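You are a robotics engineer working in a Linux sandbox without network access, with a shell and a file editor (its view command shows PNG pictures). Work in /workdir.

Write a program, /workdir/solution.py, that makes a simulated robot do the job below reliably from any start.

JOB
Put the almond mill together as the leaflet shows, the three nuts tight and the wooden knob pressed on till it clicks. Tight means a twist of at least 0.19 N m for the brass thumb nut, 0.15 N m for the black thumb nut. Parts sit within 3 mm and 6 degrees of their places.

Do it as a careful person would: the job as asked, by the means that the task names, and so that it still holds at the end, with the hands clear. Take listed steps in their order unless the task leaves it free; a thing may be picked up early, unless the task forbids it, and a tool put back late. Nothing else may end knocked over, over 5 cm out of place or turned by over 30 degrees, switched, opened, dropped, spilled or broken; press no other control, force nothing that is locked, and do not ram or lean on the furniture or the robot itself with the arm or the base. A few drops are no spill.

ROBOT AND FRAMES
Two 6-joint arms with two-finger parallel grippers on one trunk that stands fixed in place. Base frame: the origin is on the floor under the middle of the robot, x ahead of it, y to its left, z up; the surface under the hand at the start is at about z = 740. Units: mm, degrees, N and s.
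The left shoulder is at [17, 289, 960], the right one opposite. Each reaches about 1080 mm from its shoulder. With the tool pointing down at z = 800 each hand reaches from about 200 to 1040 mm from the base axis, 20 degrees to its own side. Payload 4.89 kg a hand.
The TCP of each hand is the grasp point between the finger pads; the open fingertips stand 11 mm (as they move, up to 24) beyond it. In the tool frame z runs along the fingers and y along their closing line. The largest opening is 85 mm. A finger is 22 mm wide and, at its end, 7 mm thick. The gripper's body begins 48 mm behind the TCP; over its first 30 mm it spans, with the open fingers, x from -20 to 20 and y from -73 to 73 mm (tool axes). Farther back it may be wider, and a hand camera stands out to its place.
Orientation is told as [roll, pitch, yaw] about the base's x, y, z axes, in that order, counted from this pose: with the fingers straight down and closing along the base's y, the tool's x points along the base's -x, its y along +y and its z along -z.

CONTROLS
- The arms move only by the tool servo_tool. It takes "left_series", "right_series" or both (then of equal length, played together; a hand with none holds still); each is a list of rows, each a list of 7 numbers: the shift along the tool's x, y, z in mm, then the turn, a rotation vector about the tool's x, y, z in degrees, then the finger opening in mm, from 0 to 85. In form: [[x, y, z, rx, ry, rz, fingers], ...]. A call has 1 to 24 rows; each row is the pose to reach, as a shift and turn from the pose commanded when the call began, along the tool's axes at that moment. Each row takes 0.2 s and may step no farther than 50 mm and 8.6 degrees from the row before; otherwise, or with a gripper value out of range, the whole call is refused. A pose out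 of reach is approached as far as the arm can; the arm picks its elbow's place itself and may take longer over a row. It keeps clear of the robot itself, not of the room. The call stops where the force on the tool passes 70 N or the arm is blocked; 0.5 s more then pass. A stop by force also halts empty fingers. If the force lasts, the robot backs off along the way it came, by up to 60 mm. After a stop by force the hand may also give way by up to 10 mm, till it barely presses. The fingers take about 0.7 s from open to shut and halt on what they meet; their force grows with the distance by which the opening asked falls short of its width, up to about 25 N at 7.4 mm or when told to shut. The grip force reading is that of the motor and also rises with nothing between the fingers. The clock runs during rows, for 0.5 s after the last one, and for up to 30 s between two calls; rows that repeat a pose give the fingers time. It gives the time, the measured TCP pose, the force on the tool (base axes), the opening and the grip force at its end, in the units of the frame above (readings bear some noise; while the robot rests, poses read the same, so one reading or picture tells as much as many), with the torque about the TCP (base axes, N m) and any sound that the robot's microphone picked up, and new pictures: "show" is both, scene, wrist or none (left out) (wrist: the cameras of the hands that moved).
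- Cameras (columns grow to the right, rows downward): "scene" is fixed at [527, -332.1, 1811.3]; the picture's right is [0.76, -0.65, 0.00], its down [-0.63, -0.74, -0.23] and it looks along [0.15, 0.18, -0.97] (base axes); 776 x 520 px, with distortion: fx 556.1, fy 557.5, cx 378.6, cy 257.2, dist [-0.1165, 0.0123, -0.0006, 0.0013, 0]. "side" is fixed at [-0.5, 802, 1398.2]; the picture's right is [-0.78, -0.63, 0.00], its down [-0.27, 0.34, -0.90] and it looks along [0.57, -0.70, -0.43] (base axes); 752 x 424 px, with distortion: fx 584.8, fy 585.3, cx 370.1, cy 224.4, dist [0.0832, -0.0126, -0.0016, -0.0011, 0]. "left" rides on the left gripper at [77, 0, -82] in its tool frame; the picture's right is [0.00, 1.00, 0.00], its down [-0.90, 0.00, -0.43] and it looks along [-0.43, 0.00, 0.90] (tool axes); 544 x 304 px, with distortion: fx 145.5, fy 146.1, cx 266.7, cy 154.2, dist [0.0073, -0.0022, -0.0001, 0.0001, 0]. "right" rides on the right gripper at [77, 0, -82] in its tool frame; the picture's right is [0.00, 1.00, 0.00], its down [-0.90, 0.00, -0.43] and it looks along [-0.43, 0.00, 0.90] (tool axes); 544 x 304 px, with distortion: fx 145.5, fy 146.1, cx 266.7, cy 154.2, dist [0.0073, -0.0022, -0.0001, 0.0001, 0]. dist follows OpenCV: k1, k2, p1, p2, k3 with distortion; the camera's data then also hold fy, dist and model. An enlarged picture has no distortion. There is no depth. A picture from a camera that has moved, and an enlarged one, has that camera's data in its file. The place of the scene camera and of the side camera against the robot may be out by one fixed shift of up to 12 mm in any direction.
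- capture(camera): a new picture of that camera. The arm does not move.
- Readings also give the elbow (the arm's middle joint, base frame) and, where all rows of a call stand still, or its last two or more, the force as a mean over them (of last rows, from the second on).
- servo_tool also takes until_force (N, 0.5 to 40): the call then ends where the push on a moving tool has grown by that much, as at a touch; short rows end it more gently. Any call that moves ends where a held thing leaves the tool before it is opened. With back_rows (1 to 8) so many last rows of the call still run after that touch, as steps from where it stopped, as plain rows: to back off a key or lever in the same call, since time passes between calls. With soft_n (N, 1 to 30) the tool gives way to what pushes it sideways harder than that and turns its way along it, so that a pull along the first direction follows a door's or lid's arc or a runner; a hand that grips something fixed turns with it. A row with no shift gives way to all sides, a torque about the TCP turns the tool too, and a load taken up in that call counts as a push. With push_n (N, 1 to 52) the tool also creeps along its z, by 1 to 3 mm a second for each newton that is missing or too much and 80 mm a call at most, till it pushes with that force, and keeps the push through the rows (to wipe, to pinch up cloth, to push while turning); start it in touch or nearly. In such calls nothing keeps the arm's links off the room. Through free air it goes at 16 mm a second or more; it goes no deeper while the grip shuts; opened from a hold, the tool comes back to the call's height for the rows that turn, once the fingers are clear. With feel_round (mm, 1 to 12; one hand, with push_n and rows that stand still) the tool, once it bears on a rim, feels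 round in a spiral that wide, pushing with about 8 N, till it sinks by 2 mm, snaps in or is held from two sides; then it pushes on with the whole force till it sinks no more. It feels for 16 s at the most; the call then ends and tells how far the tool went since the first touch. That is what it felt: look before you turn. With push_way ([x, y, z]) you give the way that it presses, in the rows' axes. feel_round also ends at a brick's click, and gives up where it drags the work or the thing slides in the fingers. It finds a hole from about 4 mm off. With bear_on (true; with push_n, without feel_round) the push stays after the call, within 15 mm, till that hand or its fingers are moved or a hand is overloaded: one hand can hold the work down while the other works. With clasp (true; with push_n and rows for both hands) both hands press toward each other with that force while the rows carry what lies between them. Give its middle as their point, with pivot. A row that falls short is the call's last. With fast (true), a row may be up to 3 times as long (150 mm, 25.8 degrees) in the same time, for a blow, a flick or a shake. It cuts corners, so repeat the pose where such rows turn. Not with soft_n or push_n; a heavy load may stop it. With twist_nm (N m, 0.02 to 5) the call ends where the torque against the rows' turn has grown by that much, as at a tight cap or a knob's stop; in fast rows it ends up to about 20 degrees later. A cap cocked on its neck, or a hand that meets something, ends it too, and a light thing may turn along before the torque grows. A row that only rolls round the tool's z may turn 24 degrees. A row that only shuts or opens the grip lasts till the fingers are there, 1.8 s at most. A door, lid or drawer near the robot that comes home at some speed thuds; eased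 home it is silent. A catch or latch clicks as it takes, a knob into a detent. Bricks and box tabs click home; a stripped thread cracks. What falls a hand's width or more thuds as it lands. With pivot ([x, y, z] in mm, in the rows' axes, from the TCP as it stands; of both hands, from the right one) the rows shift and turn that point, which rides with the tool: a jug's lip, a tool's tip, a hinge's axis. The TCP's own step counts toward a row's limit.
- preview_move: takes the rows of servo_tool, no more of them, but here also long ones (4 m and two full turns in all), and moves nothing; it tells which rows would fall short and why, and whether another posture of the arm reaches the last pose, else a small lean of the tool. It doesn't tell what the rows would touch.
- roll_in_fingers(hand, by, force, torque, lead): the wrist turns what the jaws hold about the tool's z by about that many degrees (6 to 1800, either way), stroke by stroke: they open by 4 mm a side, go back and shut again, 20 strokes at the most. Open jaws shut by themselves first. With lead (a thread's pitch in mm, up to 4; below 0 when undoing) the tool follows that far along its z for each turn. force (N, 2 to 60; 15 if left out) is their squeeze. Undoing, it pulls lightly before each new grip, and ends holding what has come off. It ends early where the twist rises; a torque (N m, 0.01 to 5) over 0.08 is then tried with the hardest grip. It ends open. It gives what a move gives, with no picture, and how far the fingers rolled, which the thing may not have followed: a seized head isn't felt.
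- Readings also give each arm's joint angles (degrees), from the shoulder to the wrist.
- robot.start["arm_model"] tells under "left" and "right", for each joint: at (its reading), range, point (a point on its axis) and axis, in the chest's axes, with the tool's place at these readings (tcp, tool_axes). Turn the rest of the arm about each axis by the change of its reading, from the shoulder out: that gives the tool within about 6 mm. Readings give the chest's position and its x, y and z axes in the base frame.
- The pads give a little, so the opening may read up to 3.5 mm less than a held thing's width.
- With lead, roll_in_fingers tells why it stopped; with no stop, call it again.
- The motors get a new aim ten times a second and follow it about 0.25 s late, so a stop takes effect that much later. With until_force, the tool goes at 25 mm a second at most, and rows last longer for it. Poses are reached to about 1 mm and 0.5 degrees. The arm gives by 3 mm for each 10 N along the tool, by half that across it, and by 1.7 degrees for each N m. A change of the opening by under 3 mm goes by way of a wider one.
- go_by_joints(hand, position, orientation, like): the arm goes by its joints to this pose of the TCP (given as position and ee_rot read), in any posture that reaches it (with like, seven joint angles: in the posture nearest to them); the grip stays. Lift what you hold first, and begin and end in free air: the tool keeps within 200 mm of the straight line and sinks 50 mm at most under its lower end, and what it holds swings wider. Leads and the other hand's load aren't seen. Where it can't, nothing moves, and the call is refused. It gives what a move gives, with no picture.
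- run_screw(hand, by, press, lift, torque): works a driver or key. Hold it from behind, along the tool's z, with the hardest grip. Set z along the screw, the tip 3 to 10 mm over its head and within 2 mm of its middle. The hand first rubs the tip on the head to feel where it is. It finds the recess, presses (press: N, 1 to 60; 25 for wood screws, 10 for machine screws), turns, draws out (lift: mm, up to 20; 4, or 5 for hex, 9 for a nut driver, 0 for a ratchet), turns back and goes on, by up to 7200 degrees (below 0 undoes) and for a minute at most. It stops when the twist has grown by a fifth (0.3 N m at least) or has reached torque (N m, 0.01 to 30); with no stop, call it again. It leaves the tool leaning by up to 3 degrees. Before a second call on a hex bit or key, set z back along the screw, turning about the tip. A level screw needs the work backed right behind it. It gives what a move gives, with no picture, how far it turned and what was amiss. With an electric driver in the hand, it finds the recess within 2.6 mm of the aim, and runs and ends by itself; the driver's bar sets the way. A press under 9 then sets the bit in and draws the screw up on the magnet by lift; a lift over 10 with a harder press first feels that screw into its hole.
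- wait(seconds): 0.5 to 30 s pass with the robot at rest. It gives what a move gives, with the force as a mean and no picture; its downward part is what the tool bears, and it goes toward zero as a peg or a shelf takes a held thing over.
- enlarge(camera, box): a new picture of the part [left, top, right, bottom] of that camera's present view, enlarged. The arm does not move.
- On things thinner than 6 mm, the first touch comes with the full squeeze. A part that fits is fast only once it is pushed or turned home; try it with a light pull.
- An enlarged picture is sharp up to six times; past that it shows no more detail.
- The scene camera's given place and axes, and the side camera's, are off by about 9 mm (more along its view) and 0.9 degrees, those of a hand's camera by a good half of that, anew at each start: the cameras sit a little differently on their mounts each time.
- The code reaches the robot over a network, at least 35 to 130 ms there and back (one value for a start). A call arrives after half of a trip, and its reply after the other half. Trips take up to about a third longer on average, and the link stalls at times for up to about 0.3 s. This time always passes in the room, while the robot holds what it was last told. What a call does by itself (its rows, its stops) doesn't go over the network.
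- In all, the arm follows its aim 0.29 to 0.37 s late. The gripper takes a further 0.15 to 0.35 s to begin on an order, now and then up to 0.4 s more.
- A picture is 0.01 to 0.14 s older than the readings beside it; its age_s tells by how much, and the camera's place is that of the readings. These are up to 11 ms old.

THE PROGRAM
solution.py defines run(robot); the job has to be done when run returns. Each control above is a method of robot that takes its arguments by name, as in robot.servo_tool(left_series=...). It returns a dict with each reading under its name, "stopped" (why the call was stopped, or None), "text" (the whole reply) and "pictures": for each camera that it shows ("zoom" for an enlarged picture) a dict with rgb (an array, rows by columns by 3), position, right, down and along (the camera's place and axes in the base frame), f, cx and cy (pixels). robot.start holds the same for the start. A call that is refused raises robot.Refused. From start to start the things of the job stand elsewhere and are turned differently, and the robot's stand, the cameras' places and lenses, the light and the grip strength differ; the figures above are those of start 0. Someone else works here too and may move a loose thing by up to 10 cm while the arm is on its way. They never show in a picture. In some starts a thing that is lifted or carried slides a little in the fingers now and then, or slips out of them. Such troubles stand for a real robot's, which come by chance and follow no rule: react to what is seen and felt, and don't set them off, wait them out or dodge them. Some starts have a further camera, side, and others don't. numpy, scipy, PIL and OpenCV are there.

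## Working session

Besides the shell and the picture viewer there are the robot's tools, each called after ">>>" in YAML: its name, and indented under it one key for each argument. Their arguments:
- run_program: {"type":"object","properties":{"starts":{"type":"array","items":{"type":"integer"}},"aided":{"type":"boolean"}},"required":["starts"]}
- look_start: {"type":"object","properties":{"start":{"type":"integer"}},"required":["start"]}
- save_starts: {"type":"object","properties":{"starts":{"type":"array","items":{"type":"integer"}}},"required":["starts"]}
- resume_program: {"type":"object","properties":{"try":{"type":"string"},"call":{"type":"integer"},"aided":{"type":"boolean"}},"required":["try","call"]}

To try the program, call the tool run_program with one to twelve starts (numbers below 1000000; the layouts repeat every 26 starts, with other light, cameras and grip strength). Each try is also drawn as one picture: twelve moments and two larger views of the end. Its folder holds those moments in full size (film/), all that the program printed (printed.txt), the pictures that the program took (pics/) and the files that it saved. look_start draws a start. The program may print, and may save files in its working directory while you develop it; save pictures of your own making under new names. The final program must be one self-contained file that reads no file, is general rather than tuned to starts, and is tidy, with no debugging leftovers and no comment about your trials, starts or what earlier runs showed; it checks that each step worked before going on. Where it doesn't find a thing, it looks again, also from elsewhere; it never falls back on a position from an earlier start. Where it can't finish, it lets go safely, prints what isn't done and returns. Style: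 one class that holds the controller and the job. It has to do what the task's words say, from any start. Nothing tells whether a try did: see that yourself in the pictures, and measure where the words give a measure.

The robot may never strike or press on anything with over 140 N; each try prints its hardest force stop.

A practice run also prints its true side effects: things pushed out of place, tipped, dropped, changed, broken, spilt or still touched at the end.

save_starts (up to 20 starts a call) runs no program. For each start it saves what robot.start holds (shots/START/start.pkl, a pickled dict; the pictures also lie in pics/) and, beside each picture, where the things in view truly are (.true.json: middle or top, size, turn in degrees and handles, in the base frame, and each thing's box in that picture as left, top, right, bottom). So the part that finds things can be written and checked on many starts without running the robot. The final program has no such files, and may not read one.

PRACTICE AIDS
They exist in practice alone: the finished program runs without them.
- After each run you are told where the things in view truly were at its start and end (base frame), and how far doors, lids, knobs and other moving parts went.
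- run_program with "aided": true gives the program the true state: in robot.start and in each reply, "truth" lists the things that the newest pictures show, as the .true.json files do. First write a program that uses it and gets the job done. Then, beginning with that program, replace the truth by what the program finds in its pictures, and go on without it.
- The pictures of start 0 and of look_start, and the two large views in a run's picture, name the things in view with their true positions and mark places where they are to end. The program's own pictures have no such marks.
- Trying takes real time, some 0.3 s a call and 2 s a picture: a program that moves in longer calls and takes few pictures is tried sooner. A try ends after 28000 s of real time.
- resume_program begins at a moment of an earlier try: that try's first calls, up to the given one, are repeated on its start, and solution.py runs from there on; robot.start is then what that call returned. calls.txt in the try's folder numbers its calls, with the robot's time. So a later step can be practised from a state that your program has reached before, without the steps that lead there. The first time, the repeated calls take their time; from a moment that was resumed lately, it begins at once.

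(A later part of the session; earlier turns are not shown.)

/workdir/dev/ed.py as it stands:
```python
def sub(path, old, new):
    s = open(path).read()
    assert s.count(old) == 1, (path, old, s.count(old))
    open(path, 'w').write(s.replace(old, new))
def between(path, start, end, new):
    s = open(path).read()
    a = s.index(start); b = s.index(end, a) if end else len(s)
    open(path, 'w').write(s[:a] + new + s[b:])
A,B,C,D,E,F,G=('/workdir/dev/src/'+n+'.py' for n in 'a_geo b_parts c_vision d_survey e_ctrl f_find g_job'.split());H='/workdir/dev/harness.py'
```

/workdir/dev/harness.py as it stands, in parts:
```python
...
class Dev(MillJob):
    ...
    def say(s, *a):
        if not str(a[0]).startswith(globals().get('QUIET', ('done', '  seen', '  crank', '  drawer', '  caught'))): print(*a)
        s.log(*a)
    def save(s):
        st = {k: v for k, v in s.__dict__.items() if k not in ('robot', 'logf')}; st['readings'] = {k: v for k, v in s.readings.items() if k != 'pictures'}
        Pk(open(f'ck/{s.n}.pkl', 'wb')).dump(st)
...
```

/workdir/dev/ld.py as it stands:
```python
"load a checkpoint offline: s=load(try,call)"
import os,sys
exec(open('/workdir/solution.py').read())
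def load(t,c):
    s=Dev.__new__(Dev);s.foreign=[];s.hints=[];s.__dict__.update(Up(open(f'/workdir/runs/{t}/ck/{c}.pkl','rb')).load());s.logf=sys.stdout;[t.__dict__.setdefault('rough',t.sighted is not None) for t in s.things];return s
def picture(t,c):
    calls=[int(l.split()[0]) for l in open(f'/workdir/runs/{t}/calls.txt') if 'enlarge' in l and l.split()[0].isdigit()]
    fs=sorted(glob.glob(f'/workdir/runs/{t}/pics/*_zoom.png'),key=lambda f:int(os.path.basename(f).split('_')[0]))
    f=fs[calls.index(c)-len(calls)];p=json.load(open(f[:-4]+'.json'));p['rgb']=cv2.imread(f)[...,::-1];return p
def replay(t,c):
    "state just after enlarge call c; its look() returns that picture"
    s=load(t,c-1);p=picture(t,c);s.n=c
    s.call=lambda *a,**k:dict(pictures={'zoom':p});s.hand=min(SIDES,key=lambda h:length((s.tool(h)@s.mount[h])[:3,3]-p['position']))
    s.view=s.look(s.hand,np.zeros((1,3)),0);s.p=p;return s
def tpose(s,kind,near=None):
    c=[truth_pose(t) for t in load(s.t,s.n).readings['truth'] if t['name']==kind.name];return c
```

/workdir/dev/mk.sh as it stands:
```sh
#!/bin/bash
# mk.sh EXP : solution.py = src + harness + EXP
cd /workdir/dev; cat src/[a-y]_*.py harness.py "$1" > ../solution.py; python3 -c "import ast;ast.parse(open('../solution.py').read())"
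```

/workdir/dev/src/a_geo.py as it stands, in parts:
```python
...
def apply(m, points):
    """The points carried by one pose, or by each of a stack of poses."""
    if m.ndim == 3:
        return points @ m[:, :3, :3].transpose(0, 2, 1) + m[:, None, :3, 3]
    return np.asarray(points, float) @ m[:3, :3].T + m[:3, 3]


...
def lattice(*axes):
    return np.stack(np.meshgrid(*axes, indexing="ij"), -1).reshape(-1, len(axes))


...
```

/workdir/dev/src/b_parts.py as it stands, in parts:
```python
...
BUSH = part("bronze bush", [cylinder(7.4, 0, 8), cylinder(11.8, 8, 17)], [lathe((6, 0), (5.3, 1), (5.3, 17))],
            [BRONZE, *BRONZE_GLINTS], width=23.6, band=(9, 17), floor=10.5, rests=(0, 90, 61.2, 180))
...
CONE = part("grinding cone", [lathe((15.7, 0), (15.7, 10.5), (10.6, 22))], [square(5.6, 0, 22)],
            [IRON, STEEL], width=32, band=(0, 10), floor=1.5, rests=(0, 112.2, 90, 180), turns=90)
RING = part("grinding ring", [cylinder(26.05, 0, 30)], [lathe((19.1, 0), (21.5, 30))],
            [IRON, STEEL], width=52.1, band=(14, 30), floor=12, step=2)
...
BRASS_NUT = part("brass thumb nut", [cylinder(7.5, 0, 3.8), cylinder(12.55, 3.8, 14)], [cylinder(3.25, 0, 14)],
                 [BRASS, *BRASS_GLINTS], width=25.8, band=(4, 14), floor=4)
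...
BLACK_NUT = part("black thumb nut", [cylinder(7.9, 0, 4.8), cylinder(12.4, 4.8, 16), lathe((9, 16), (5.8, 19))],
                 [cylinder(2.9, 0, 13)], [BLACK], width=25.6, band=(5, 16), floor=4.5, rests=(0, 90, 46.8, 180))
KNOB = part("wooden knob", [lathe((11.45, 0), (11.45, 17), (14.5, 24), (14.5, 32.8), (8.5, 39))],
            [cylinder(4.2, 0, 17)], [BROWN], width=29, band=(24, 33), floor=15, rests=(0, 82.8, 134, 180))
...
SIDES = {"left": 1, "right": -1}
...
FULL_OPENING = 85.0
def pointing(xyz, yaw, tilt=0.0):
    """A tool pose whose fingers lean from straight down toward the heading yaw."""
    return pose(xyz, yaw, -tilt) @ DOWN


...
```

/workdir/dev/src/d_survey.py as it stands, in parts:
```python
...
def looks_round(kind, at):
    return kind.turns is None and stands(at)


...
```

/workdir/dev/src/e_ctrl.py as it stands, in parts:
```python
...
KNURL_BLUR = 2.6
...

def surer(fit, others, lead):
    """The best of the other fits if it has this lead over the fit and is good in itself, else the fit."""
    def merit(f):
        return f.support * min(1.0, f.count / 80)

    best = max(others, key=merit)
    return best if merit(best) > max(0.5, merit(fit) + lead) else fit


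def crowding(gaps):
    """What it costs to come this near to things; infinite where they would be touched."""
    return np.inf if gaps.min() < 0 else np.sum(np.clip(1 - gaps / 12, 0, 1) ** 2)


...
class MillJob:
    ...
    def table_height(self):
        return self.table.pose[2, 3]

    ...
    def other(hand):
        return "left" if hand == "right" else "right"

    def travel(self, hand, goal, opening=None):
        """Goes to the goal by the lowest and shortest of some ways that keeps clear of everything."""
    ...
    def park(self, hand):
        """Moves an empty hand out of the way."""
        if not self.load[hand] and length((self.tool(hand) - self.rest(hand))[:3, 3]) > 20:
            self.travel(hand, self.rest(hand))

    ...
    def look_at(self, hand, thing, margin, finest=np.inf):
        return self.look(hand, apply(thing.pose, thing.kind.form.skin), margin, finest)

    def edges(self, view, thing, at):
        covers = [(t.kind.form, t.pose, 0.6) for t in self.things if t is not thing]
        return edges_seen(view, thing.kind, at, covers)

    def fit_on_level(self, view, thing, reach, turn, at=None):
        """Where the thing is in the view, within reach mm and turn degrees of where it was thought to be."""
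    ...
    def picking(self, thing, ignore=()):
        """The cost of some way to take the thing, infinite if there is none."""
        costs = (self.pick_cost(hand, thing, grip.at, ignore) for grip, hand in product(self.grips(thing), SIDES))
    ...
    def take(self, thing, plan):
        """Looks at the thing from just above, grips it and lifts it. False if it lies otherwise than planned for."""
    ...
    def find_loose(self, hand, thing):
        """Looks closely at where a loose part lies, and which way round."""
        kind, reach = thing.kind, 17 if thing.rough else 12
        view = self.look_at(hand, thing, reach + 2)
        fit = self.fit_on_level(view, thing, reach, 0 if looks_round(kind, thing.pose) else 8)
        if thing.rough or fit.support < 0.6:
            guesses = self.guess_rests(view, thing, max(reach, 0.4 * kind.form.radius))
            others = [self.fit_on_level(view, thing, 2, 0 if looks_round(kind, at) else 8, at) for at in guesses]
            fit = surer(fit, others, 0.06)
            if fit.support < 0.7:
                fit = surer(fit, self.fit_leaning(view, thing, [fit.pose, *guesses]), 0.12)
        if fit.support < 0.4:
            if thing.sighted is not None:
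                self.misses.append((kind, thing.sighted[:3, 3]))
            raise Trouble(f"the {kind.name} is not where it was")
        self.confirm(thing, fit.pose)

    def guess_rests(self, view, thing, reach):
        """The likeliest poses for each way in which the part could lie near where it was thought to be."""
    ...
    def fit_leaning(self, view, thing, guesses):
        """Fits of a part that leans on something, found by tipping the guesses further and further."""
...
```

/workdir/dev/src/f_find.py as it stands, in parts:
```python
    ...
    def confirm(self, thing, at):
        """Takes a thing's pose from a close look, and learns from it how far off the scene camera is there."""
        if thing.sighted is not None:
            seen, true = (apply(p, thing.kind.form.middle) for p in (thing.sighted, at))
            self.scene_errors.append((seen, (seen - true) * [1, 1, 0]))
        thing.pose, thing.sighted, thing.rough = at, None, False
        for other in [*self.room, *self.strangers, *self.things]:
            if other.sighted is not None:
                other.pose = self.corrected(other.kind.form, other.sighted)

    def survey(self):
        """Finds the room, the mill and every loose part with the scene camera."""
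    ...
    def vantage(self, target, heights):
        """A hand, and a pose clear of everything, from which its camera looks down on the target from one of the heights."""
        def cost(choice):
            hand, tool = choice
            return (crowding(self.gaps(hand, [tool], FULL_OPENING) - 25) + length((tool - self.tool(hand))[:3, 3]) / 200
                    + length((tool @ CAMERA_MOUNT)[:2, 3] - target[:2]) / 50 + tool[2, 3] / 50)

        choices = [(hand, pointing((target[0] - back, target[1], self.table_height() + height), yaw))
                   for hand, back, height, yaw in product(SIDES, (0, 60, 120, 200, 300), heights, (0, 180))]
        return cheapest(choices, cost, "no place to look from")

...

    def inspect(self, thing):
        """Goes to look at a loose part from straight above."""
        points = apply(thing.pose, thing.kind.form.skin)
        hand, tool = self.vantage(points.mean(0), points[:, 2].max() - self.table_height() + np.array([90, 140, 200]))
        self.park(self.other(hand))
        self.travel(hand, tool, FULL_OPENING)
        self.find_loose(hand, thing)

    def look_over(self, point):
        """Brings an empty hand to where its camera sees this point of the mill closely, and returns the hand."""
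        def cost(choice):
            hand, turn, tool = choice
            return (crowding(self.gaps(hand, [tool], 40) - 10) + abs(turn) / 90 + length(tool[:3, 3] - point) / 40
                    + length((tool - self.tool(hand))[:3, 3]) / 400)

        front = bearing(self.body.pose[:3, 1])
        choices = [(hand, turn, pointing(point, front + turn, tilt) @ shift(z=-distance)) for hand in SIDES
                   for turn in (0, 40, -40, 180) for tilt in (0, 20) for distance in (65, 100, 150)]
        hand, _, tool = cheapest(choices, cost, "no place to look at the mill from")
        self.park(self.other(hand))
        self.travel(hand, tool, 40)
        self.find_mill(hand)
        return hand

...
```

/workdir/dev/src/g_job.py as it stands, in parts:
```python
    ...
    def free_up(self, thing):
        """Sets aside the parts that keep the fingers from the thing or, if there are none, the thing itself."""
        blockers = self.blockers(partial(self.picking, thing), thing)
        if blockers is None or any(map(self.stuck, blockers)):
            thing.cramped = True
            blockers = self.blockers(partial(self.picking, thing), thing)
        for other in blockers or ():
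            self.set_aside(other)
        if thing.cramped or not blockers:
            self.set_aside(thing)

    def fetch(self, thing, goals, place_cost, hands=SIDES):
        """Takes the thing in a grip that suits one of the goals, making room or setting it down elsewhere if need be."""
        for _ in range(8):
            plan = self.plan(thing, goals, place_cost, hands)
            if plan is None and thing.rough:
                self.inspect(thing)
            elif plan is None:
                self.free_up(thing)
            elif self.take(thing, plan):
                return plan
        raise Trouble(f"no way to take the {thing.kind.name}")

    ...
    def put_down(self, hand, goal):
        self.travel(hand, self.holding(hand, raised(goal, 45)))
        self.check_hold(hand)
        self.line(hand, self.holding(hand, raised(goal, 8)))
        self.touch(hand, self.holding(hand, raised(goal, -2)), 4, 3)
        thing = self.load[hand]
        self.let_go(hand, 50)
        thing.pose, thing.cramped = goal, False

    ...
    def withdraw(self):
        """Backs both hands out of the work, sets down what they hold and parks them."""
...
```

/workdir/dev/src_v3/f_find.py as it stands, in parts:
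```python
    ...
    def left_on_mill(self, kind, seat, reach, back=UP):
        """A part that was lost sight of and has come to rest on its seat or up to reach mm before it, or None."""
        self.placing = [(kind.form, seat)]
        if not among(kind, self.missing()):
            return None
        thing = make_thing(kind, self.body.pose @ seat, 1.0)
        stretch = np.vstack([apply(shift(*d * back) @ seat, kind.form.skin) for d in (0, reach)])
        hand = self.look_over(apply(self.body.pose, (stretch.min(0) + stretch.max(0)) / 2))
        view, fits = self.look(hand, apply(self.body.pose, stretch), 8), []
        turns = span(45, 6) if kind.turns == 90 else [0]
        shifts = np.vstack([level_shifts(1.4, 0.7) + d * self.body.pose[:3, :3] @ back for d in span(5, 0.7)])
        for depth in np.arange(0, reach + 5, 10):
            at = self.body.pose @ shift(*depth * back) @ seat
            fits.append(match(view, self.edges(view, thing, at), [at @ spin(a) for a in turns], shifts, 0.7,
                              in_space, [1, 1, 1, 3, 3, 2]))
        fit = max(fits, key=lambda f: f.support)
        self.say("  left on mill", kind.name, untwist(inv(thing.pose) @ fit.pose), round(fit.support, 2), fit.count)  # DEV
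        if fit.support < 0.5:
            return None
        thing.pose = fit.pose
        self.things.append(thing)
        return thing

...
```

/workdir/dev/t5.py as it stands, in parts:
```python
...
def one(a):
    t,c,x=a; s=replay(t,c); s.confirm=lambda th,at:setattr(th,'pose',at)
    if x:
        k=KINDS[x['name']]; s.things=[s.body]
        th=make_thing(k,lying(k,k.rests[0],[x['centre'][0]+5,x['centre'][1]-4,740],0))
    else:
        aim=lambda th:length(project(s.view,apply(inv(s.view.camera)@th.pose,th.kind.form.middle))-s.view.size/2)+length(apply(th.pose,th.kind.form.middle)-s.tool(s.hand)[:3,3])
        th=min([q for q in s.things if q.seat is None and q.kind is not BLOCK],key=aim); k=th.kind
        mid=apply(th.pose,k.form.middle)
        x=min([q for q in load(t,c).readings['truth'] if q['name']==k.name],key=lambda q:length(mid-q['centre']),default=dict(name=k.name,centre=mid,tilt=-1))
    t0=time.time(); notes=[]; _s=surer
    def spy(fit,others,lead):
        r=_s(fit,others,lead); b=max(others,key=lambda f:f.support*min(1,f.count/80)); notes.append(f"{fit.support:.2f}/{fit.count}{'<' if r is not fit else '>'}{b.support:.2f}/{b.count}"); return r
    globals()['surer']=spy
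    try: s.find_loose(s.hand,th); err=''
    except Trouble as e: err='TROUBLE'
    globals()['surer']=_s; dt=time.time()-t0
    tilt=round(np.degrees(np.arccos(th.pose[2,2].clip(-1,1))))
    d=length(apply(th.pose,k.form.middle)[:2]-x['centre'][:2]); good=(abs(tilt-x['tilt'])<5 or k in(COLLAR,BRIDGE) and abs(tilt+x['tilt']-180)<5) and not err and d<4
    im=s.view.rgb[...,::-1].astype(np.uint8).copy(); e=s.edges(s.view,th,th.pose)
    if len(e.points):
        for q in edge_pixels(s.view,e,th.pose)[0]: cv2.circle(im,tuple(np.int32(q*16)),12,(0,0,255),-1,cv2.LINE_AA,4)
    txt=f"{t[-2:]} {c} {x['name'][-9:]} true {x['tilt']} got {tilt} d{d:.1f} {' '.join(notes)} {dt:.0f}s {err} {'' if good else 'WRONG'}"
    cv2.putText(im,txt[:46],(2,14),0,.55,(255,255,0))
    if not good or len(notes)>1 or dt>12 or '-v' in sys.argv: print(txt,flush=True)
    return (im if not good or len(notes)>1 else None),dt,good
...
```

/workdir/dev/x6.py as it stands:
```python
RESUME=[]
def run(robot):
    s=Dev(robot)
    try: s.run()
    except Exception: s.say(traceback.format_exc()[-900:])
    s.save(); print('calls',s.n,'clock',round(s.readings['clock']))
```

```bash
cd /workdir/dev; export OMP_NUM_THREADS=1; python3 - <<'E'
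from ed import *
between(E,'def surer(','def crowding(','''def surer(fit, others, lead):
    """The fit, unless one of the others is good in itself and explains lead times as many of the picture's edges."""
    def explained(f):
        return (f.support - 0.3) * f.count

    best = max(others, key=explained)
    return best if best.support > 0.55 and explained(best) > max(15, lead * explained(fit)) else fit


''')
between(E,'''        view = self.look_at(hand, thing, reach + 2)''','''            if thing.sighted is not None:
                self.misses''','''        view = self.look_at(hand, thing, reach + 2, KNURL_BLUR)
        fit = self.fit_on_level(view, thing, reach, 0 if looks_round(kind, thing.pose) else 8)
        if fit.support < (0.92 if thing.rough else 0.65):
            guesses = self.guess_rests(view, thing, max(reach, 0.4 * kind.form.radius))
            others = [self.fit_on_level(view, thing, 2, 0 if looks_round(kind, at) else 8, at) for at in guesses]
            fit = surer(fit, others, 1.08)
            if fit.support < 0.65:
                fit = surer(fit, self.fit_leaning(view, thing, [fit.pose, *guesses]), 1.4)
        if fit.support < 0.45:
''')
sub(G,"thing.pose, thing.cramped = goal, False","thing.pose, thing.cramped, thing.rough = goal, False, True")
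sub('t5.py',"key=lambda f:f.support*min(1,f.count/80)","key=lambda f:(f.support-.3)*f.count")
sub('t5.py',"or dt>12 or","or dt>25 or k not in (BUSH,BRASS_NUT,BLACK_NUT,CONE,KNOB,RING) or")
E
./mk.sh x6.py; timeout 280 python3 t5.py d; timeout 290 python3 t5.py r
```

```text
35 224 ding cone true 0 got 0 d1.1 0.64/218>0.68/206 0.64/218>0.63/219 7s  
35 229 ll hopper true 0 got 0 d0.6 0.76/192>0.76/191 3s  
35 231 ll bridge true 180 got 0 d1.0 0.14/236<0.82/172 6s  
35 236 ed collar true 180 got 0 d0.2  0s  
35 220 ur drawer true 0 got 0 d1.3 0.23/405<0.71/460 23s  
35 238 ill crank true 0 got 0 d0.7 0.17/201<0.95/202 7s  
36 237 ll hopper true 81 got 81 d0.5 0.10/216<0.86/130 3s  
36 239 ll bridge true 0 got 0 d0.7 0.15/195<0.94/214 5s  
36 245 ed collar true 0 got 0 d0.2 0.92/132>0.92/132 1s  
36 228 ur drawer true 0 got 0 d0.5 0.19/477<0.68/434 20s  
36 247 ill crank true 0 got 0 d0.3 0.15/227<0.93/203 7s  
39 234 ll hopper true 0 got 0 d1.0 0.75/183>0.73/177 2s  
39 236 ll bridge true 0 got 0 d0.6 0.17/189<0.94/197 5s  
39 240 ed collar true 0 got 0 d0.3 0.89/131>0.88/132 1s  
39 222 ur drawer true 0 got 0 d0.2 0.15/419<0.81/406 19s  
39 242 ill crank true 0 got 0 d0.6 0.13/172<0.89/224 7s  
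39 cases 39 good; time mean 4.2 max 23.139721870422363
t7 106 l spindle true 0 got 0 d0.5 0.84/273>0.59/176 5s  
t7 196 ll hopper true 0 got 0 d1.2 0.86/251>0.86/251 3s  
t7 217 ll bridge true 0 got 0 d21.4 0.57/191<0.94/189 5s  WRONG
t7 35 ur drawer true 0 got 0 d0.9 0.74/444>0.74/445 20s  
t7 247 ll bridge true 0 got 0 d0.4  0s  
t7 219 ll bridge true 0 got 1 d0.8 0.32/171>0.50/194 0.32/171<0.95/161 7s  
t7 465 ed collar true 0 got 0 d1.0 0.88/132>0.89/132 1s  
t7 511 ill crank true 0 got 0 d0.6  0s  
t7 498 ill crank true 0 got 0 d0.1 0.91/226>0.91/226 6s  
28 130 l spindle true 0 got 0 d0.4 0.84/259>0.36/11 5s  
28 189 ding ring true 0 got 1 d0.6 0.61/203>0.62/203 0.61/203<0.82/202 5s  
28 221 ll hopper true 0 got 0 d0.2 0.86/243>0.86/243 3s  
28 245 ll bridge true 0 got 0 d0.6  0s  
28 710 ed collar true 0 got 0 d0.5 0.88/130>0.88/130 1s  
28 48 ur drawer true 0 got 0 d1.1 0.73/450>0.73/451 22s  
28 736 ill crank true 0 got 0 d0.4 0.91/209>0.92/209 6s  
30 37 ur drawer true 0 got 0 d0.2  0s  
30 39 ur drawer true 0 got 0 d0.6  0s  
30 123 l spindle true 0 got 0 d0.7 0.83/257>0.33/61 5s  
30 207 ll hopper true 0 got 0 d0.5  0s  
30 228 ll bridge true 0 got 0 d0.9  0s  
30 397 ed collar true 0 got 0 d0.9 0.92/132>0.91/132 1s  
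30 423 ill crank true 0 got 0 d0.1  1s  
30 35 ur drawer true 0 got 0 d7.1 0.69/449<0.79/437 22s  WRONG
31 47 ur drawer true 0 got 0 d0.7 0.81/454>0.81/452 22s  
31 114 l spindle true 0 got 0 d0.9 0.81/265>0.48/86 4s  
31 35 ur drawer true 0 got 2 d15.3 0.16/433>0.29/253 0.16/433<0.78/333 29s  WRONG
31 223 ll bridge true 0 got 0 d0.4  0s  
31 200 ll hopper true 0 got 0 d0.7 0.87/199>0.84/199 2s  
31 455 ed collar true 0 got 0 d0.9  0s  
31 480 ill crank true 0 got 0 d0.4  0s  
34 164 l spindle true 0 got 0 d0.8 0.82/255>0.48/48 5s  
34 246 ll hopper true 0 got 0 d0.2  0s  
34 272 ll bridge true 0 got 0 d0.3  0s  
34 448 ed collar true 0 got 0 d0.3  0s  
34 473 ill crank true 0 got 0 d0.3  0s  
34 101 ur drawer true 0 got 0 d0.5 0.78/450>0.78/449 22s  
61 35 ur drawer true 0 got 0 d0.5 0.70/443<0.73/443 24s  
62 48 ur drawer true 0 got 0 d0.3 0.90/442>0.90/442 24s  
62 164 l spindle true 0 got 0 d0.6 0.79/272>0.96/24 6s  
62 69 ur drawer true 0 got 0 d0.9 0.72/451>0.72/450 23s  
62 176 l spindle true 0 got 0 d35.8 0.19/264>0.44/101 0.19/264>0.62/16 8s TROUBLE WRONG
62 188 l spindle true 0 got 0 d35.9 0.22/263>0.42/98 0.22/263>0.50/18 8s TROUBLE WRONG
63 35 ll hopper true 0 got 0 d72.6 0.07/224>0.27/197 0.07/224>0.38/198 7s TROUBLE WRONG
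63 47 ll hopper true 0 got 0 d0.2 0.86/221>0.86/220 3s  
63 178 l spindle true 0 got 0 d0.2 0.86/272>0.67/18 5s  
63 269 l spindle true 90 got 117 d613.1 0.49/224>0.46/208 0.49/224<0.68/166 16s  WRONG
63 60 ur drawer true 0 got 0 d0.5 0.85/458>0.86/457 25s  
63 273 l spindle true 90 got 93 d641.2 0.37/311>0.38/312 0.37/311>0.48/172 12s TROUBLE WRONG
63 271 l spindle true 90 got 41 d620.7 0.41/224>0.52/205 0.41/224<0.56/198 16s  WRONG
65 95 onze bush true 180 got 0 d59.8 0.00/100>0.11/85 0.00/100>0.00/95 4s TROUBLE WRONG
65 35 ur drawer true 0 got 0 d0.6 0.68/450<0.73/451 19s  
110 cases 100 good; time mean 4.3 max 28.896580934524536
```

View /workdir/dev/a.png

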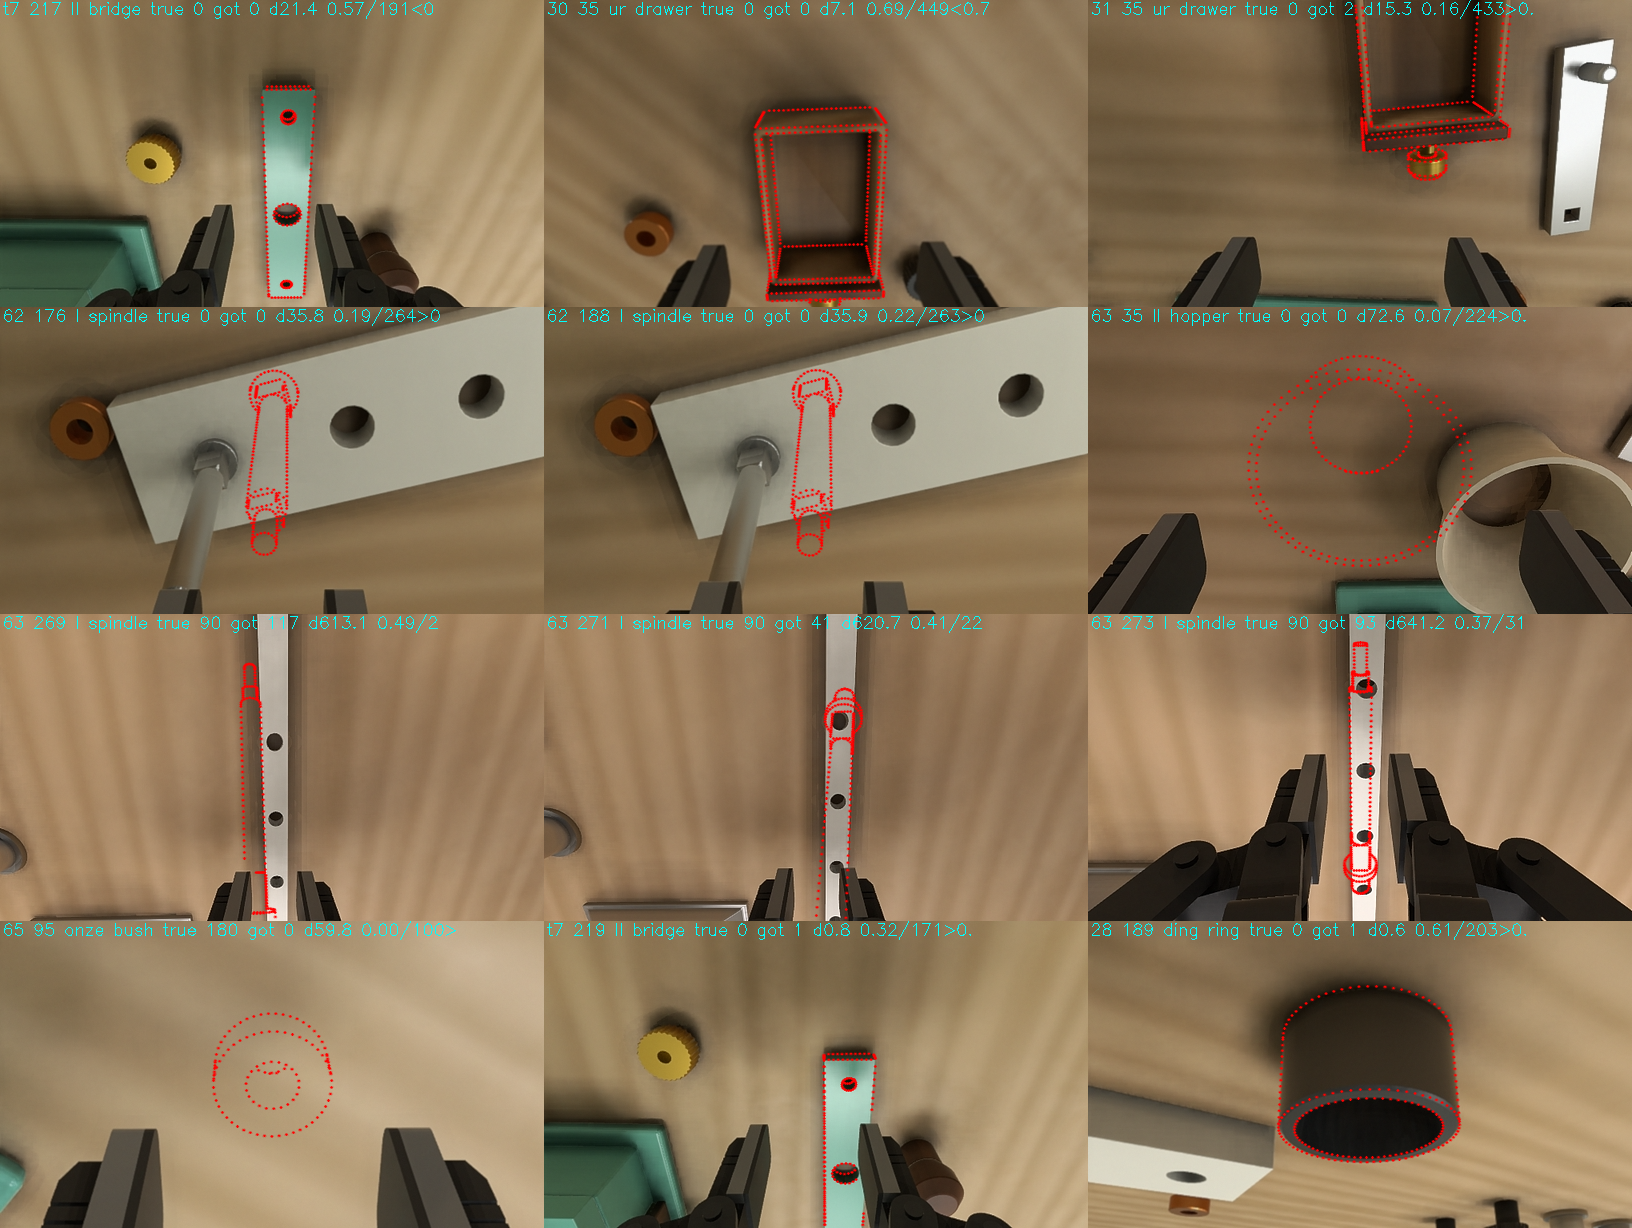

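```bash
cd /workdir/dev; export OMP_NUM_THREADS=1; python3 - <<'E'
from ed import *
between(E,'def surer(','def crowding(','''def surer(fit, others, lead, least):
    """The fit, unless one of the others has the least support and explains lead times as many edges of the picture."""
    def explained(f):
        return (f.support - 0.3) * f.count

    best = max(others, key=explained)
    return best if best.support > least and explained(best) > max(15, lead * explained(fit)) else fit


''')
sub(E,"surer(fit, others, 1.08)","surer(fit, others, 1.08, 0.55)")
sub(E,"*guesses]), 1.4)","*guesses]), 1.4, 0.68)")
sub(E,"""        if fit.support < 0.45:
            if thing.sighted""","""        if fit.support < 0.5:
            if thing.sighted""")
sub('t5.py',"def spy(fit,others,lead):\n        r=_s(fit,others,lead)","def spy(fit,others,*a):\n        r=_s(fit,others,*a)")
E
./mk.sh x6.py; cat fake.py; rm -f /tmp/fp*.pkl; (timeout 560 python3 fake.py 0 1 2 3 4 5 6 7 8 9 > /tmp/f1.txt 2>&1 &  timeout 560 python3 fake.py 10 11 12 13 14 15 16 17 18 19 > /tmp/f2.txt 2>&1; wait); cat /tmp/f1.txt /tmp/f2.txt | cut -c1-220
```

```text
"kinematic fake robot for planner checks: fake.py N.."
import sys,pickle,json,time,os
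os.makedirs(f'/tmp/fake{sys.argv[1]}',exist_ok=True);os.chdir(f'/tmp/fake{sys.argv[1]}')
exec(open(os.environ.get('SOL','/workdir/solution.py')).read())
class Fake:
    class Refused(Exception): pass
    def __init__(s,n):
        d=pickle.load(open(glob.glob(f'/workdir/runs/*_start{n}/survey.pkl')[0],'rb'));s.n=n
        s.start=d['start'];s.st={k:v for k,v in s.start.items() if k not in('pictures','truth')};s.T=d['truth'];s.tiles=d['tiles'];s.k=0;s.st['text']='';s.st['stopped']=None;s.want=0;s.start.pop('truth')
    def enlarge(s,camera,box):
        s.k+=1;return dict(s.st,pictures={'zoom':s.tiles[(s.k-1)%9]})
    def wait(s,seconds): return dict(s.st)
    def servo_tool(s,**a):
        for h in SIDES:
            if h+'_series' in a:
                rows=a[h+'_series'];assert len(rows)<=24;prev=np.eye(4)
                for r in rows:
                    d=untwist(inv(prev)@twist(r));assert length(d[:3])<=50 and (length(d[3:])<=8.6 or length(d[3:5])<1e-6 and abs(d[5])<24),(d,);prev=twist(r)
                T=DBG.job.tool(h)@twist(rows[-1]);s.st[h+'_position']=T[:3,3].round(1).tolist();s.st[h+'_ee_rot']=Rotation.from_matrix((T@DOWN)[:3,:3]).as_euler('xyz',degrees=True).round(1).tolist()
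                s.st[h+'_width']=rows[-1][6] or (DBG.job.load[h].gripped if DBG.job.load[h] else s.want);s.st['clock']+=.2*len(rows)+.6
        return dict(s.st)
_fp=find_parts
def find_parts(chart,wanted,*a):
    f=f'/tmp/fp{DBG.job.robot.n}.pkl'
    if not os.path.exists(f): r=_fp(chart,wanted,*a);Pk(open(f,'wb')).dump(r);return r
    r=Up(open(f,'rb')).load()
    for q in r: strike_out(chart,q.kind.form,q.pose,12)
    return r
def true(s,thing):
    t=min((t for t in s.robot.T if t['name']==thing.kind.name),key=lambda t:length((truth_pose(t)-thing.pose)[:2,3]));at=truth_pose(t)
    if thing.pose[2,2]<-.9: at=at@pose(2*thing.kind.form.middle,pitch=180)
    if thing.kind.turns!=360: at=at@spin(0)
    if thing.kind.turns!=360:
        p=thing.kind.turns or 1;at=min((at@spin(a) for a in range(0,360,p)),key=lambda a:length(untwist(inv(a)@thing.pose)[3:]))
    return at
def fl(s,hand,thing):
    if thing.sighted is not None:
        at=true(s,thing);e=length((at-thing.pose)[:3,3]);s.errs.append(round(e));s.confirm(thing,at)
def fb(s):
    if s.calibrated: print('slid to',s.body.pose[:3,3]);return
    hand,tool=s.vantage(s.body.pose[:3,3],[320]);s.travel(hand,tool,85);s.body.sighted=s.body.pose;s.confirm(s.body,true(s,s.body));s.park(hand)
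def cal(s,h):
    n=len(list(s.views_round_body(h)));s.calibrated.append(h)
    if n<4: print('views',h,n)
_co=MillJob.close_on
def co(s,hand,thing,tool,back,width):
    s.robot.want=width;_co(s,hand,thing,tool,back,width);s.picks.append(f"{thing.kind.name.split()[-1][:4]}:{hand[0]}{np.degrees(np.arccos(min(1,-tool[2,2]))):.0f}")
def ph(s,hand,at,back=UP,push=0): s.line(hand,s.holding(hand,at));s.heard='snap'
def fc(s,hand,turn):
    c=s.built(CRANK);s.heard='snap';return c.pose@pose((14,0,0),pitch=0 if any(t.kind is BLACK_NUT for t in s.mill()) else 12)@shift(-14)
no=lambda *a:0
Dev.find_loose=fl;Dev.find_body=fb;Dev.calibrate=cal;Dev.close_on=co;Dev.press_home=ph;Dev.find_crank=fc
for k in 'check_hold find_mill look_at check_seated find_drawer tighten save'.split(): setattr(Dev,k,no)
Dev.stop_here=lambda s:s.failed
def wh(s): s.failed=True;Pk(open(f'/tmp/fail{s.robot.n}.pkl','wb')).dump({k:v for k,v in s.__dict__.items() if k not in('robot','logf')});return '/'.join(f.name for f in traceback.extract_tb(sys.exc_info()[2])[1:])
Dev.where=wh;Dev.failed=False
for n in map(int,sys.argv[1:]):
    Dev.picks=[];Dev.errs=[];t=time.time();print('==',n);run(Fake(n));print(f'{time.time()-t:.0f}s',' '.join(Dev.picks),Dev.errs,flush=True)
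== 0
survey ['mill body'] []
Trouble with the second brass nut: no place to look from
  at 179 <lambda>/fit_brass_nut/bring/fetch/inspect/vantage/cheapest
calls 179 clock 235
42s hopp:r0 draw:r0 draw:r15 bush:l0 spin:l0 cone:l45 ring:l45 hopp:r30 brid:r0 nut:r0 [1, 3, 3, 1, 1, 1, 1, 1]
== 1
survey ['mill body'] []
The mill is put together.
calls 311 clock 421
46s cran:r0 draw:l0 draw:l15 bush:r0 spin:l0 cone:r45 ring:r45 hopp:r30 brid:r0 nut:r0 nut:r0 bush:l0 coll:r15 cran:r0 nut:l0 cran:r67 knob:r15 [1, 2, 1, 1, 1, 1, 1, 1, 1, 1, 0, 1, 1, 0]
== 2
survey ['mill body'] []
Trouble with the second brass nut: no place to look from
  at 180 <lambda>/fit_brass_nut/bring/fetch/inspect/vantage/cheapest
calls 180 clock 243
48s nut:l0 draw:l0 draw:l15 bush:r0 spin:r0 cone:r45 ring:r45 hopp:r30 brid:r15 nut:r0 [3, 4, 1, 3, 2, 1, 3, 1]
== 3
survey ['mill body'] []
The mill is put together.
calls 324 clock 450
69s draw:r0 draw:r15 bush:r0 spin:l0 cone:l0 cone:l45 ring:l45 hopp:r30 brid:r0 nut:r0 nut:r0 bush:l0 coll:r0 cran:l0 nut:r0 nut:l0 cran:r67 knob:r0 [2, 2, 1, 0, 0, 1, 0, 0, 1, 1, 0, 0, 0, 1]
== 4
survey ['mill body'] []
The mill is put together.
calls 301 clock 399
51s draw:r0 draw:r15 bush:r0 spin:r0 cone:l45 ring:l60 hopp:r30 brid:r0 nut:r0 nut:r0 bush:l0 coll:r0 cran:r0 nut:l0 cran:r67 knob:r0 [6, 1, 2, 3, 1, 1, 1, 0, 1, 1, 1, 0, 1, 1]
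== 5
survey ['mill body'] []
The mill is put together.
calls 302 clock 395
45s draw:l0 draw:l15 bush:r0 spin:r30 cone:r45 ring:r45 hopp:r30 brid:r0 nut:r0 nut:r0 bush:l30 coll:r15 cran:r0 nut:r0 cran:l67 knob:r0 [1, 1, 1, 2, 0, 1, 2, 0, 0, 1, 1, 0, 0, 0]
== 6
survey ['mill body'] []
The mill is put together.
calls 297 clock 402
43s draw:l0 draw:l15 bush:l0 spin:l0 cone:l45 ring:l60 hopp:r30 brid:r0 nut:r0 nut:r0 bush:l0 coll:r0 cran:r0 nut:l0 cran:r67 knob:r0 [2, 1, 3, 1, 1, 1, 1, 1, 1, 1, 1, 1, 0, 0]
== 7
survey ['mill body'] []
Trouble with the crank: no place to look from
  at 244 fit_crank/lower_onto/bring/fetch/inspect/vantage/cheapest
calls 244 clock 341
68s draw:l0 draw:l15 bush:r0 spin:l15 cone:l45 ring:l45 hopp:r30 brid:r0 nut:r0 nut:r0 bush:r60 bush:l30 coll:r0 [1, 3, 2, 3, 0, 4, 2, 1, 2, 1, 2]
== 8
survey ['mill body'] []
The mill is put together.
calls 308 clock 403
43s cone:l0 draw:l0 draw:l15 bush:l0 spin:l0 cone:l45 ring:l45 hopp:r30 brid:r0 nut:r0 nut:l0 bush:l0 coll:r15 cran:r0 nut:l0 cran:r67 knob:l0 [2, 5, 0, 3, 1, 2, 4, 1, 1, 1, 4, 1, 1, 1]
== 9
survey ['mill body'] []
Trouble with the second brass nut: no place to look from
  at 170 <lambda>/fit_brass_nut/bring/fetch/inspect/vantage/cheapest
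calls 170 clock 233
37s draw:l0 draw:l15 bush:l0 spin:l0 cone:r45 ring:r45 hopp:r30 brid:r0 nut:r0 [3, 0, 4, 4, 1, 0, 1, 1]
== 10
survey ['mill body'] []
Trouble with the second brass nut: no place to look from
  at 193 <lambda>/fit_brass_nut/bring/fetch/inspect/vantage/cheapest
calls 193 clock 262
51s nut:l0 draw:l0 draw:l15 bush:l0 bush:l0 spin:l0 cone:l45 ring:l45 hopp:r30 brid:r0 nut:r0 [1, 4, 1, 2, 1, 1, 1, 2, 2]
== 11
survey ['mill body'] []
Trouble with the first brass nut: no place to look from
  at 162 <lambda>/fit_brass_nut/bring/fetch/inspect/vantage/cheapest
calls 162 clock 223
43s hopp:l0 draw:l0 draw:l15 bush:l60 spin:l15 cone:l45 ring:l45 hopp:l30 brid:r0 [3, 3, 1, 2, 2, 1, 3]
== 12
survey ['mill body'] []
Trouble with the second brass nut: no place to look from
  at 171 <lambda>/fit_brass_nut/bring/fetch/inspect/vantage/cheapest
calls 171 clock 240
47s draw:l0 draw:l15 bush:l0 spin:l0 cone:l45 ring:l60 hopp:r30 brid:r0 nut:r0 [1, 2, 1, 1, 1, 3, 2, 2]
== 13
survey ['mill body'] [(array([840., 321.]), array([19., 12., 46.])), (array([778., 320.]), array([19., 12., 46.]))]
Trouble with the second brass nut: no place to look from
  at 173 <lambda>/fit_brass_nut/bring/fetch/inspect/vantage/cheapest
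calls 173 clock 246
47s draw:l0 draw:l15 bush:l0 spin:l0 cone:l45 ring:l60 hopp:r30 brid:r15 nut:r0 [2, 1, 1, 0, 2, 2, 1, 1]
== 14
survey ['mill body'] []
The mill is put together.
calls 315 clock 422
55s draw:r0 draw:r15 bush:r0 spin:r0 cone:l45 ring:r60 hopp:r30 brid:r0 nut:r0 nut:r0 bush:r0 coll:r15 cran:r0 nut:l0 nut:r0 cran:l67 knob:r0 [3, 5, 2, 1, 0, 1, 2, 1, 5, 1, 1, 2, 3, 1]
== 15
survey ['mill body'] []
Trouble with the bridge: no place to look from
  at 137 <lambda>/stack/lower_onto/bring/fetch/inspect/vantage/cheapest
calls 137 clock 199
37s draw:l0 draw:l15 bush:r0 spin:l15 cone:l45 ring:l45 hopp:r30 [3, 6, 1, 2, 1, 2]
== 16
survey ['mill body'] []
slid to [678.1 -59.5 740. ]
Trouble with the first brass nut: no place to look from
  at 181 <lambda>/fit_brass_nut/bring/fetch/inspect/vantage/cheapest
calls 181 clock 258
43s draw:l0 cone:l0 body:r0 draw:r0 draw:r0 bush:l0 spin:l0 cone:l45 ring:l45 hopp:r30 brid:r15 [2, 2, 4, 2, 1, 1, 2]
== 17
survey ['mill body'] []
The mill is put together.
calls 296 clock 390
53s draw:l0 draw:l15 bush:l0 spin:l0 cone:r45 ring:r45 hopp:r30 brid:r0 nut:r0 nut:l0 bush:l0 coll:l0 cran:l0 nut:l0 cran:r67 knob:r0 [4, 6, 2, 2, 1, 3, 1, 1, 2, 3, 1, 2, 0, 2]
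== 18
survey ['mill body'] []
Trouble with the second brass nut: no place to look from
  at 173 <lambda>/fit_brass_nut/bring/fetch/inspect/vantage/cheapest
calls 173 clock 243
49s draw:l0 draw:l0 bush:l0 spin:l0 cone:r45 ring:r45 hopp:r30 brid:r0 nut:l0 [2, 1, 2, 1, 1, 2, 1, 2]
== 19
survey ['mill body'] [(array([ 988., -203.]), array([20.,  7., 46.])), (array([ 964., -198.]), array([ 6., 14., 46.]))]
The mill is put together.
calls 301 clock 402
43s draw:l0 draw:l15 bush:l0 spin:l0 cone:r45 ring:l60 hopp:r30 brid:r0 nut:r0 nut:r0 bush:l0 coll:l0 cran:r0 nut:l0 cran:r67 knob:r15 [3, 4, 3, 1, 2, 6, 1, 2, 3, 3, 0, 0, 2, 1]
```

```bash
cd /workdir/dev; export OMP_NUM_THREADS=1; python3 - <<'E'
from ed import *
sub(F,'''        choices = [(hand, pointing((target[0] - back, target[1], self.table_height() + height), yaw))
                   for hand, back, height, yaw in product(SIDES, (0, 60, 120, 200, 300), heights, (0, 180))]
''','''        places = lattice(target[0] - np.array([0, 60, 120, 200, 300]), [target[1], 0.75 * target[1]],
                         self.table_height() + np.array(heights))
        choices = [(hand, pointing(place, yaw)) for hand, place, yaw in product(SIDES, places, (0, 180))]
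''')
between(F,'    def inspect(','    def look_over(','''    def inspect(self, thing):
        """Goes to look at a loose part from above. False if no hand can get there."""
        points = apply(thing.pose, thing.kind.form.skin)
        try:
            hand, tool = self.vantage(points.mean(0), points[:, 2].max() - self.table_height() + np.array([90, 140, 200]))
        except Trouble:
            return False
        self.park(self.other(hand))
        self.travel(hand, tool, FULL_OPENING)
        self.find_loose(hand, thing)
        return True

''')
sub(G,'''            if plan is None and thing.rough:
                self.inspect(thing)
            elif plan is None:
                self.free_up(thing)
            elif self.take(thing, plan):
                return plan
''','''            if plan is None:
                self.free_up(thing)
            elif self.take(thing, plan):
                return plan
''')
sub(G,'''        blockers = self.blockers(partial(self.picking, thing), thing)
        if blockers is None or any(''','''        if thing.rough and self.picking(thing) == np.inf and self.inspect(thing):
            return
        blockers = self.blockers(partial(self.picking, thing), thing)
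        if blockers is None or any(''')
sub('fake.py',"s.errs.append(round(e));s.confirm(thing,at)","s.errs.append(round(e));s.confirm(thing,at)\n    thing.rough=False")
E
./mk.sh x6.py; (timeout 560 python3 fake.py 0 2 7 9 10 11 > /tmp/f1.txt 2>&1 &  timeout 560 python3 fake.py 12 13 15 16 18 > /tmp/f2.txt 2>&1; wait); cat /tmp/f1.txt /tmp/f2.txt | cut -c1-220 | grep -v "^survey\|^calls"
```

```text
== 0
The mill is put together.
29s hopp:r0 draw:r0 draw:r15 bush:l0 spin:l0 cone:l45 ring:l45 hopp:r30 brid:r0 nut:r0 nut:r30 nut:l0 bush:l0 coll:r0 cran:r0 nut:r0 nut:l0 cran:r67 knob:r0 [1, 3, 3, 1, 1, 1, 1, 1, 1, 1, 0, 1, 0, 0]
== 2
The mill is put together.
34s nut:l0 draw:l0 draw:l15 bush:r0 spin:r0 cone:r45 ring:r45 hopp:r30 brid:r15 nut:r0 nut:r30 nut:l0 bush:l15 coll:r0 cran:r0 nut:r0 cran:l67 knob:r0 [3, 4, 1, 3, 2, 1, 3, 1, 0, 3, 1, 1, 0, 0]
== 7
The mill is put together.
52s draw:l0 draw:l15 bush:r0 spin:l15 cone:l45 ring:l45 hopp:r30 brid:r0 nut:r0 nut:r0 bush:r60 bush:r30 coll:r0 cran:r30 cran:r0 nut:l0 nut:r0 cran:l67 knob:r0 [1, 3, 2, 3, 0, 4, 2, 1, 2, 1, 2, 2, 3, 2]
== 9
The mill is put together.
35s draw:l0 draw:l15 bush:l0 spin:l0 cone:r45 ring:r45 hopp:r30 brid:r0 nut:r0 nut:r30 nut:l0 bush:l0 coll:l0 cran:l0 nut:l0 cran:r67 knob:l0 [3, 0, 4, 4, 1, 0, 1, 1, 0, 2, 1, 0, 1, 0]
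== 10
The mill is put together.
45s nut:l0 draw:l0 draw:l15 bush:l0 bush:l0 spin:l0 cone:l45 ring:l45 hopp:r30 brid:r0 nut:r0 nut:r15 nut:l0 bush:l0 coll:r0 cran:r0 nut:l0 cran:r67 knob:l0 [1, 4, 1, 2, 1, 1, 1, 2, 2, 2, 1, 1, 1, 1]
== 11
The mill is put together.
38s hopp:l0 draw:l0 draw:l15 bush:l60 spin:l15 cone:l45 ring:l45 hopp:l30 brid:r0 nut:r15 nut:r0 nut:r30 nut:r0 bush:l15 coll:r0 cran:r0 nut:l15 nut:r0 cran:l67 knob:r0 [3, 3, 1, 2, 2, 1, 3, 3, 2, 1, 1, 1, 0, 1]
== 12
The mill is put together.
25s draw:l0 draw:l15 bush:l0 spin:l0 cone:l45 ring:l60 hopp:r30 brid:r0 nut:r0 nut:r15 nut:r0 bush:r0 coll:r0 cran:r0 nut:l0 cran:r67 knob:r0 [1, 2, 1, 1, 1, 3, 2, 2, 3, 1, 1, 2, 1, 3]
== 13
The mill is put together.
36s draw:l0 draw:l15 bush:l0 spin:l0 cone:l45 ring:l60 hopp:r30 brid:r15 nut:r0 nut:r15 nut:l0 bush:l0 coll:r0 cran:r0 nut:r0 nut:l0 cran:r67 knob:r0 [2, 1, 1, 0, 2, 2, 1, 1, 2, 3, 1, 0, 1, 1]
== 15
The mill is put together.
42s draw:l0 draw:l15 bush:r0 spin:l15 cone:l45 ring:l45 hopp:r30 brid:r30 brid:r0 nut:r0 nut:l0 bush:l15 coll:r15 cran:r0 nut:r0 cran:l67 knob:r0 [3, 6, 1, 2, 1, 2, 4, 0, 1, 2, 2, 2, 0, 1]
== 16
slid to [678.1 -59.5 740. ]
The mill is put together.
46s draw:l0 cone:l0 body:r0 draw:r0 draw:r0 bush:l0 spin:l0 cone:l45 ring:l45 hopp:r30 brid:r15 nut:r15 nut:l0 nut:r30 nut:r0 bush:l0 coll:r0 cran:r0 nut:r0 cran:l67 knob:r15 [2, 2, 4, 2, 1, 1, 2, 1, 1, 0, 2, 1, 1, 1]
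== 18
The mill is put together.
35s draw:l0 draw:l0 bush:l0 spin:l0 cone:r45 ring:r45 hopp:r30 brid:r0 nut:l0 nut:r30 nut:l0 bush:l0 coll:l0 cran:r15 nut:l0 cran:r67 knob:l0 [2, 1, 2, 1, 1, 2, 1, 2, 2, 1, 1, 1, 1, 1]
```

```bash
cd /workdir/dev; cat > x10.py <<'E'
RESUME=[('025_start61',45),('025_start63',188),('024_start35',208),('024_start36',216),('024_start39',210)]
MORE=1
def run(robot):
    global STOP
    s=Dev(robot); STOP=s.stage+MORE; s.wh=[]
    try: s.withdraw(); s.survey(); s.run()
    except Exception: s.say(traceback.format_exc()[-900:])
    s.save(); print('calls',s.n,'clock',round(s.readings['clock']))
E
./mk.sh x10.py; sed -n 44,47p ../runs/025_start61/calls.txt | cut -c1-150; grep -E "^18[789] " ../runs/025_start63/calls.txt | cut -c1-150
```

```text
44 116.5 s servo_tool
45 119.0 s servo_tool
46 119.1 s enlarge
47 119.2 s enlarge
187 313.7 s servo_tool
188 317.6 s servo_tool
189 317.6 s enlarge
```

>>> resume_program:
  try: "025_start61"
  call: 45
  aided: true

```text
start 61: the program ran to its end; ended at 324 s after 58 calls; force stops 0; side effects: none; picture: runs/026_start61/film.png
truly, at the start (base frame, mm): mill body middle [708.0, -72.0, 821.0], turned -76.0 degrees; flour drawer middle [495.0, 147.0, 760.0], turned -171.0 degrees; bronze bush middle [537.0, 31.0, 748.0], turned 140.0 degrees; mill spindle middle [631.0, 79.0, 816.0], turned -85.0 degrees; grinding cone middle [505.0, -150.0, 751.0], turned 169.0 degrees; grinding ring middle [374.0, -48.0, 755.0], turned 148.0 degrees; mill hopper middle [741.0, -256.0, 766.0], turned -171.0 degrees; mill bridge middle [831.0, -394.0, 744.0], turned -30.0 degrees; bronze bush middle [792.0, 300.0, 748.0], turned 34.0 degrees; red collar middle [591.0, -5.0,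 746.0], turned -141.0 degrees; mill crank middle [526.0, -60.0, 752.0], turned 84.0 degrees; brass thumb nut middle [706.0, -480.0, 747.0], turned -173.0 degrees; brass thumb nut middle [634.0, -407.0, 747.0], turned -75.0 degrees; black thumb nut middle [567.0, -319.0, 749.0], turned -62.0 degrees; wooden knob middle [591.0, -195.0, 759.0], turned 175.0 degrees; parts block middle [626.0, 129.0, 750.0], turned -85.0 degrees
truly, at the end (base frame, mm): mill body middle [708.0, -72.0, 821.0], turned -76.0 degrees; flour drawer middle [524.0, 61.0, 769.0], turned 104.0 degrees; bronze bush middle [539.0, 27.0, 748.0], turned 139.0 degrees; mill spindle middle [631.0, 79.0, 816.0], turned -85.0 degrees; grinding cone middle [505.0, -150.0, 751.0], turned 169.0 degrees; grinding ring middle [374.0, -48.0, 755.0], turned 148.0 degrees; mill hopper middle [741.0, -256.0, 766.0], turned -171.0 degrees; mill bridge middle [831.0, -394.0, 744.0], turned -30.0 degrees; bronze bush middle [792.0, 300.0, 748.0], turned 34.0 degrees; red collar middle [591.0, -5.0, 746.0], turned -141.0 degrees; mill crank middle [526.0, -60.0, 752.0], turned 84.0 degrees; brass thumb nut middle [706.0, -480.0, 747.0], turned -173.0 degrees; brass thumb nut middle [634.0, -407.0, 747.0], turned -75.0 degrees; black thumb nut middle [567.0, -319.0, 749.0], turned -62.0 degrees; wooden knob middle [591.0, -195.0, 759.0], turned 175.0 degrees; parts block middle [626.0, 129.0, 750.0], turned -85.0 degrees
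survey [] []
Trouble with the drawer: the fingers did not get hold of the flour drawer
  at 63 fit_drawer/slide_drawer_in/fetch/free_up/set_aside/take/close_on
survey [] []
Trouble with the drawer: the fingers did not get hold of the flour drawer
  at 83 fit_drawer/slide_drawer_in/fetch/free_up/set_aside/take/close_on
survey [] []
Trouble with the drawer: the fingers did not get hold of the flour drawer
  at 103 fit_drawer/slide_drawer_in/fetch/free_up/set_aside/take/close_on
calls 103 clock 324
```

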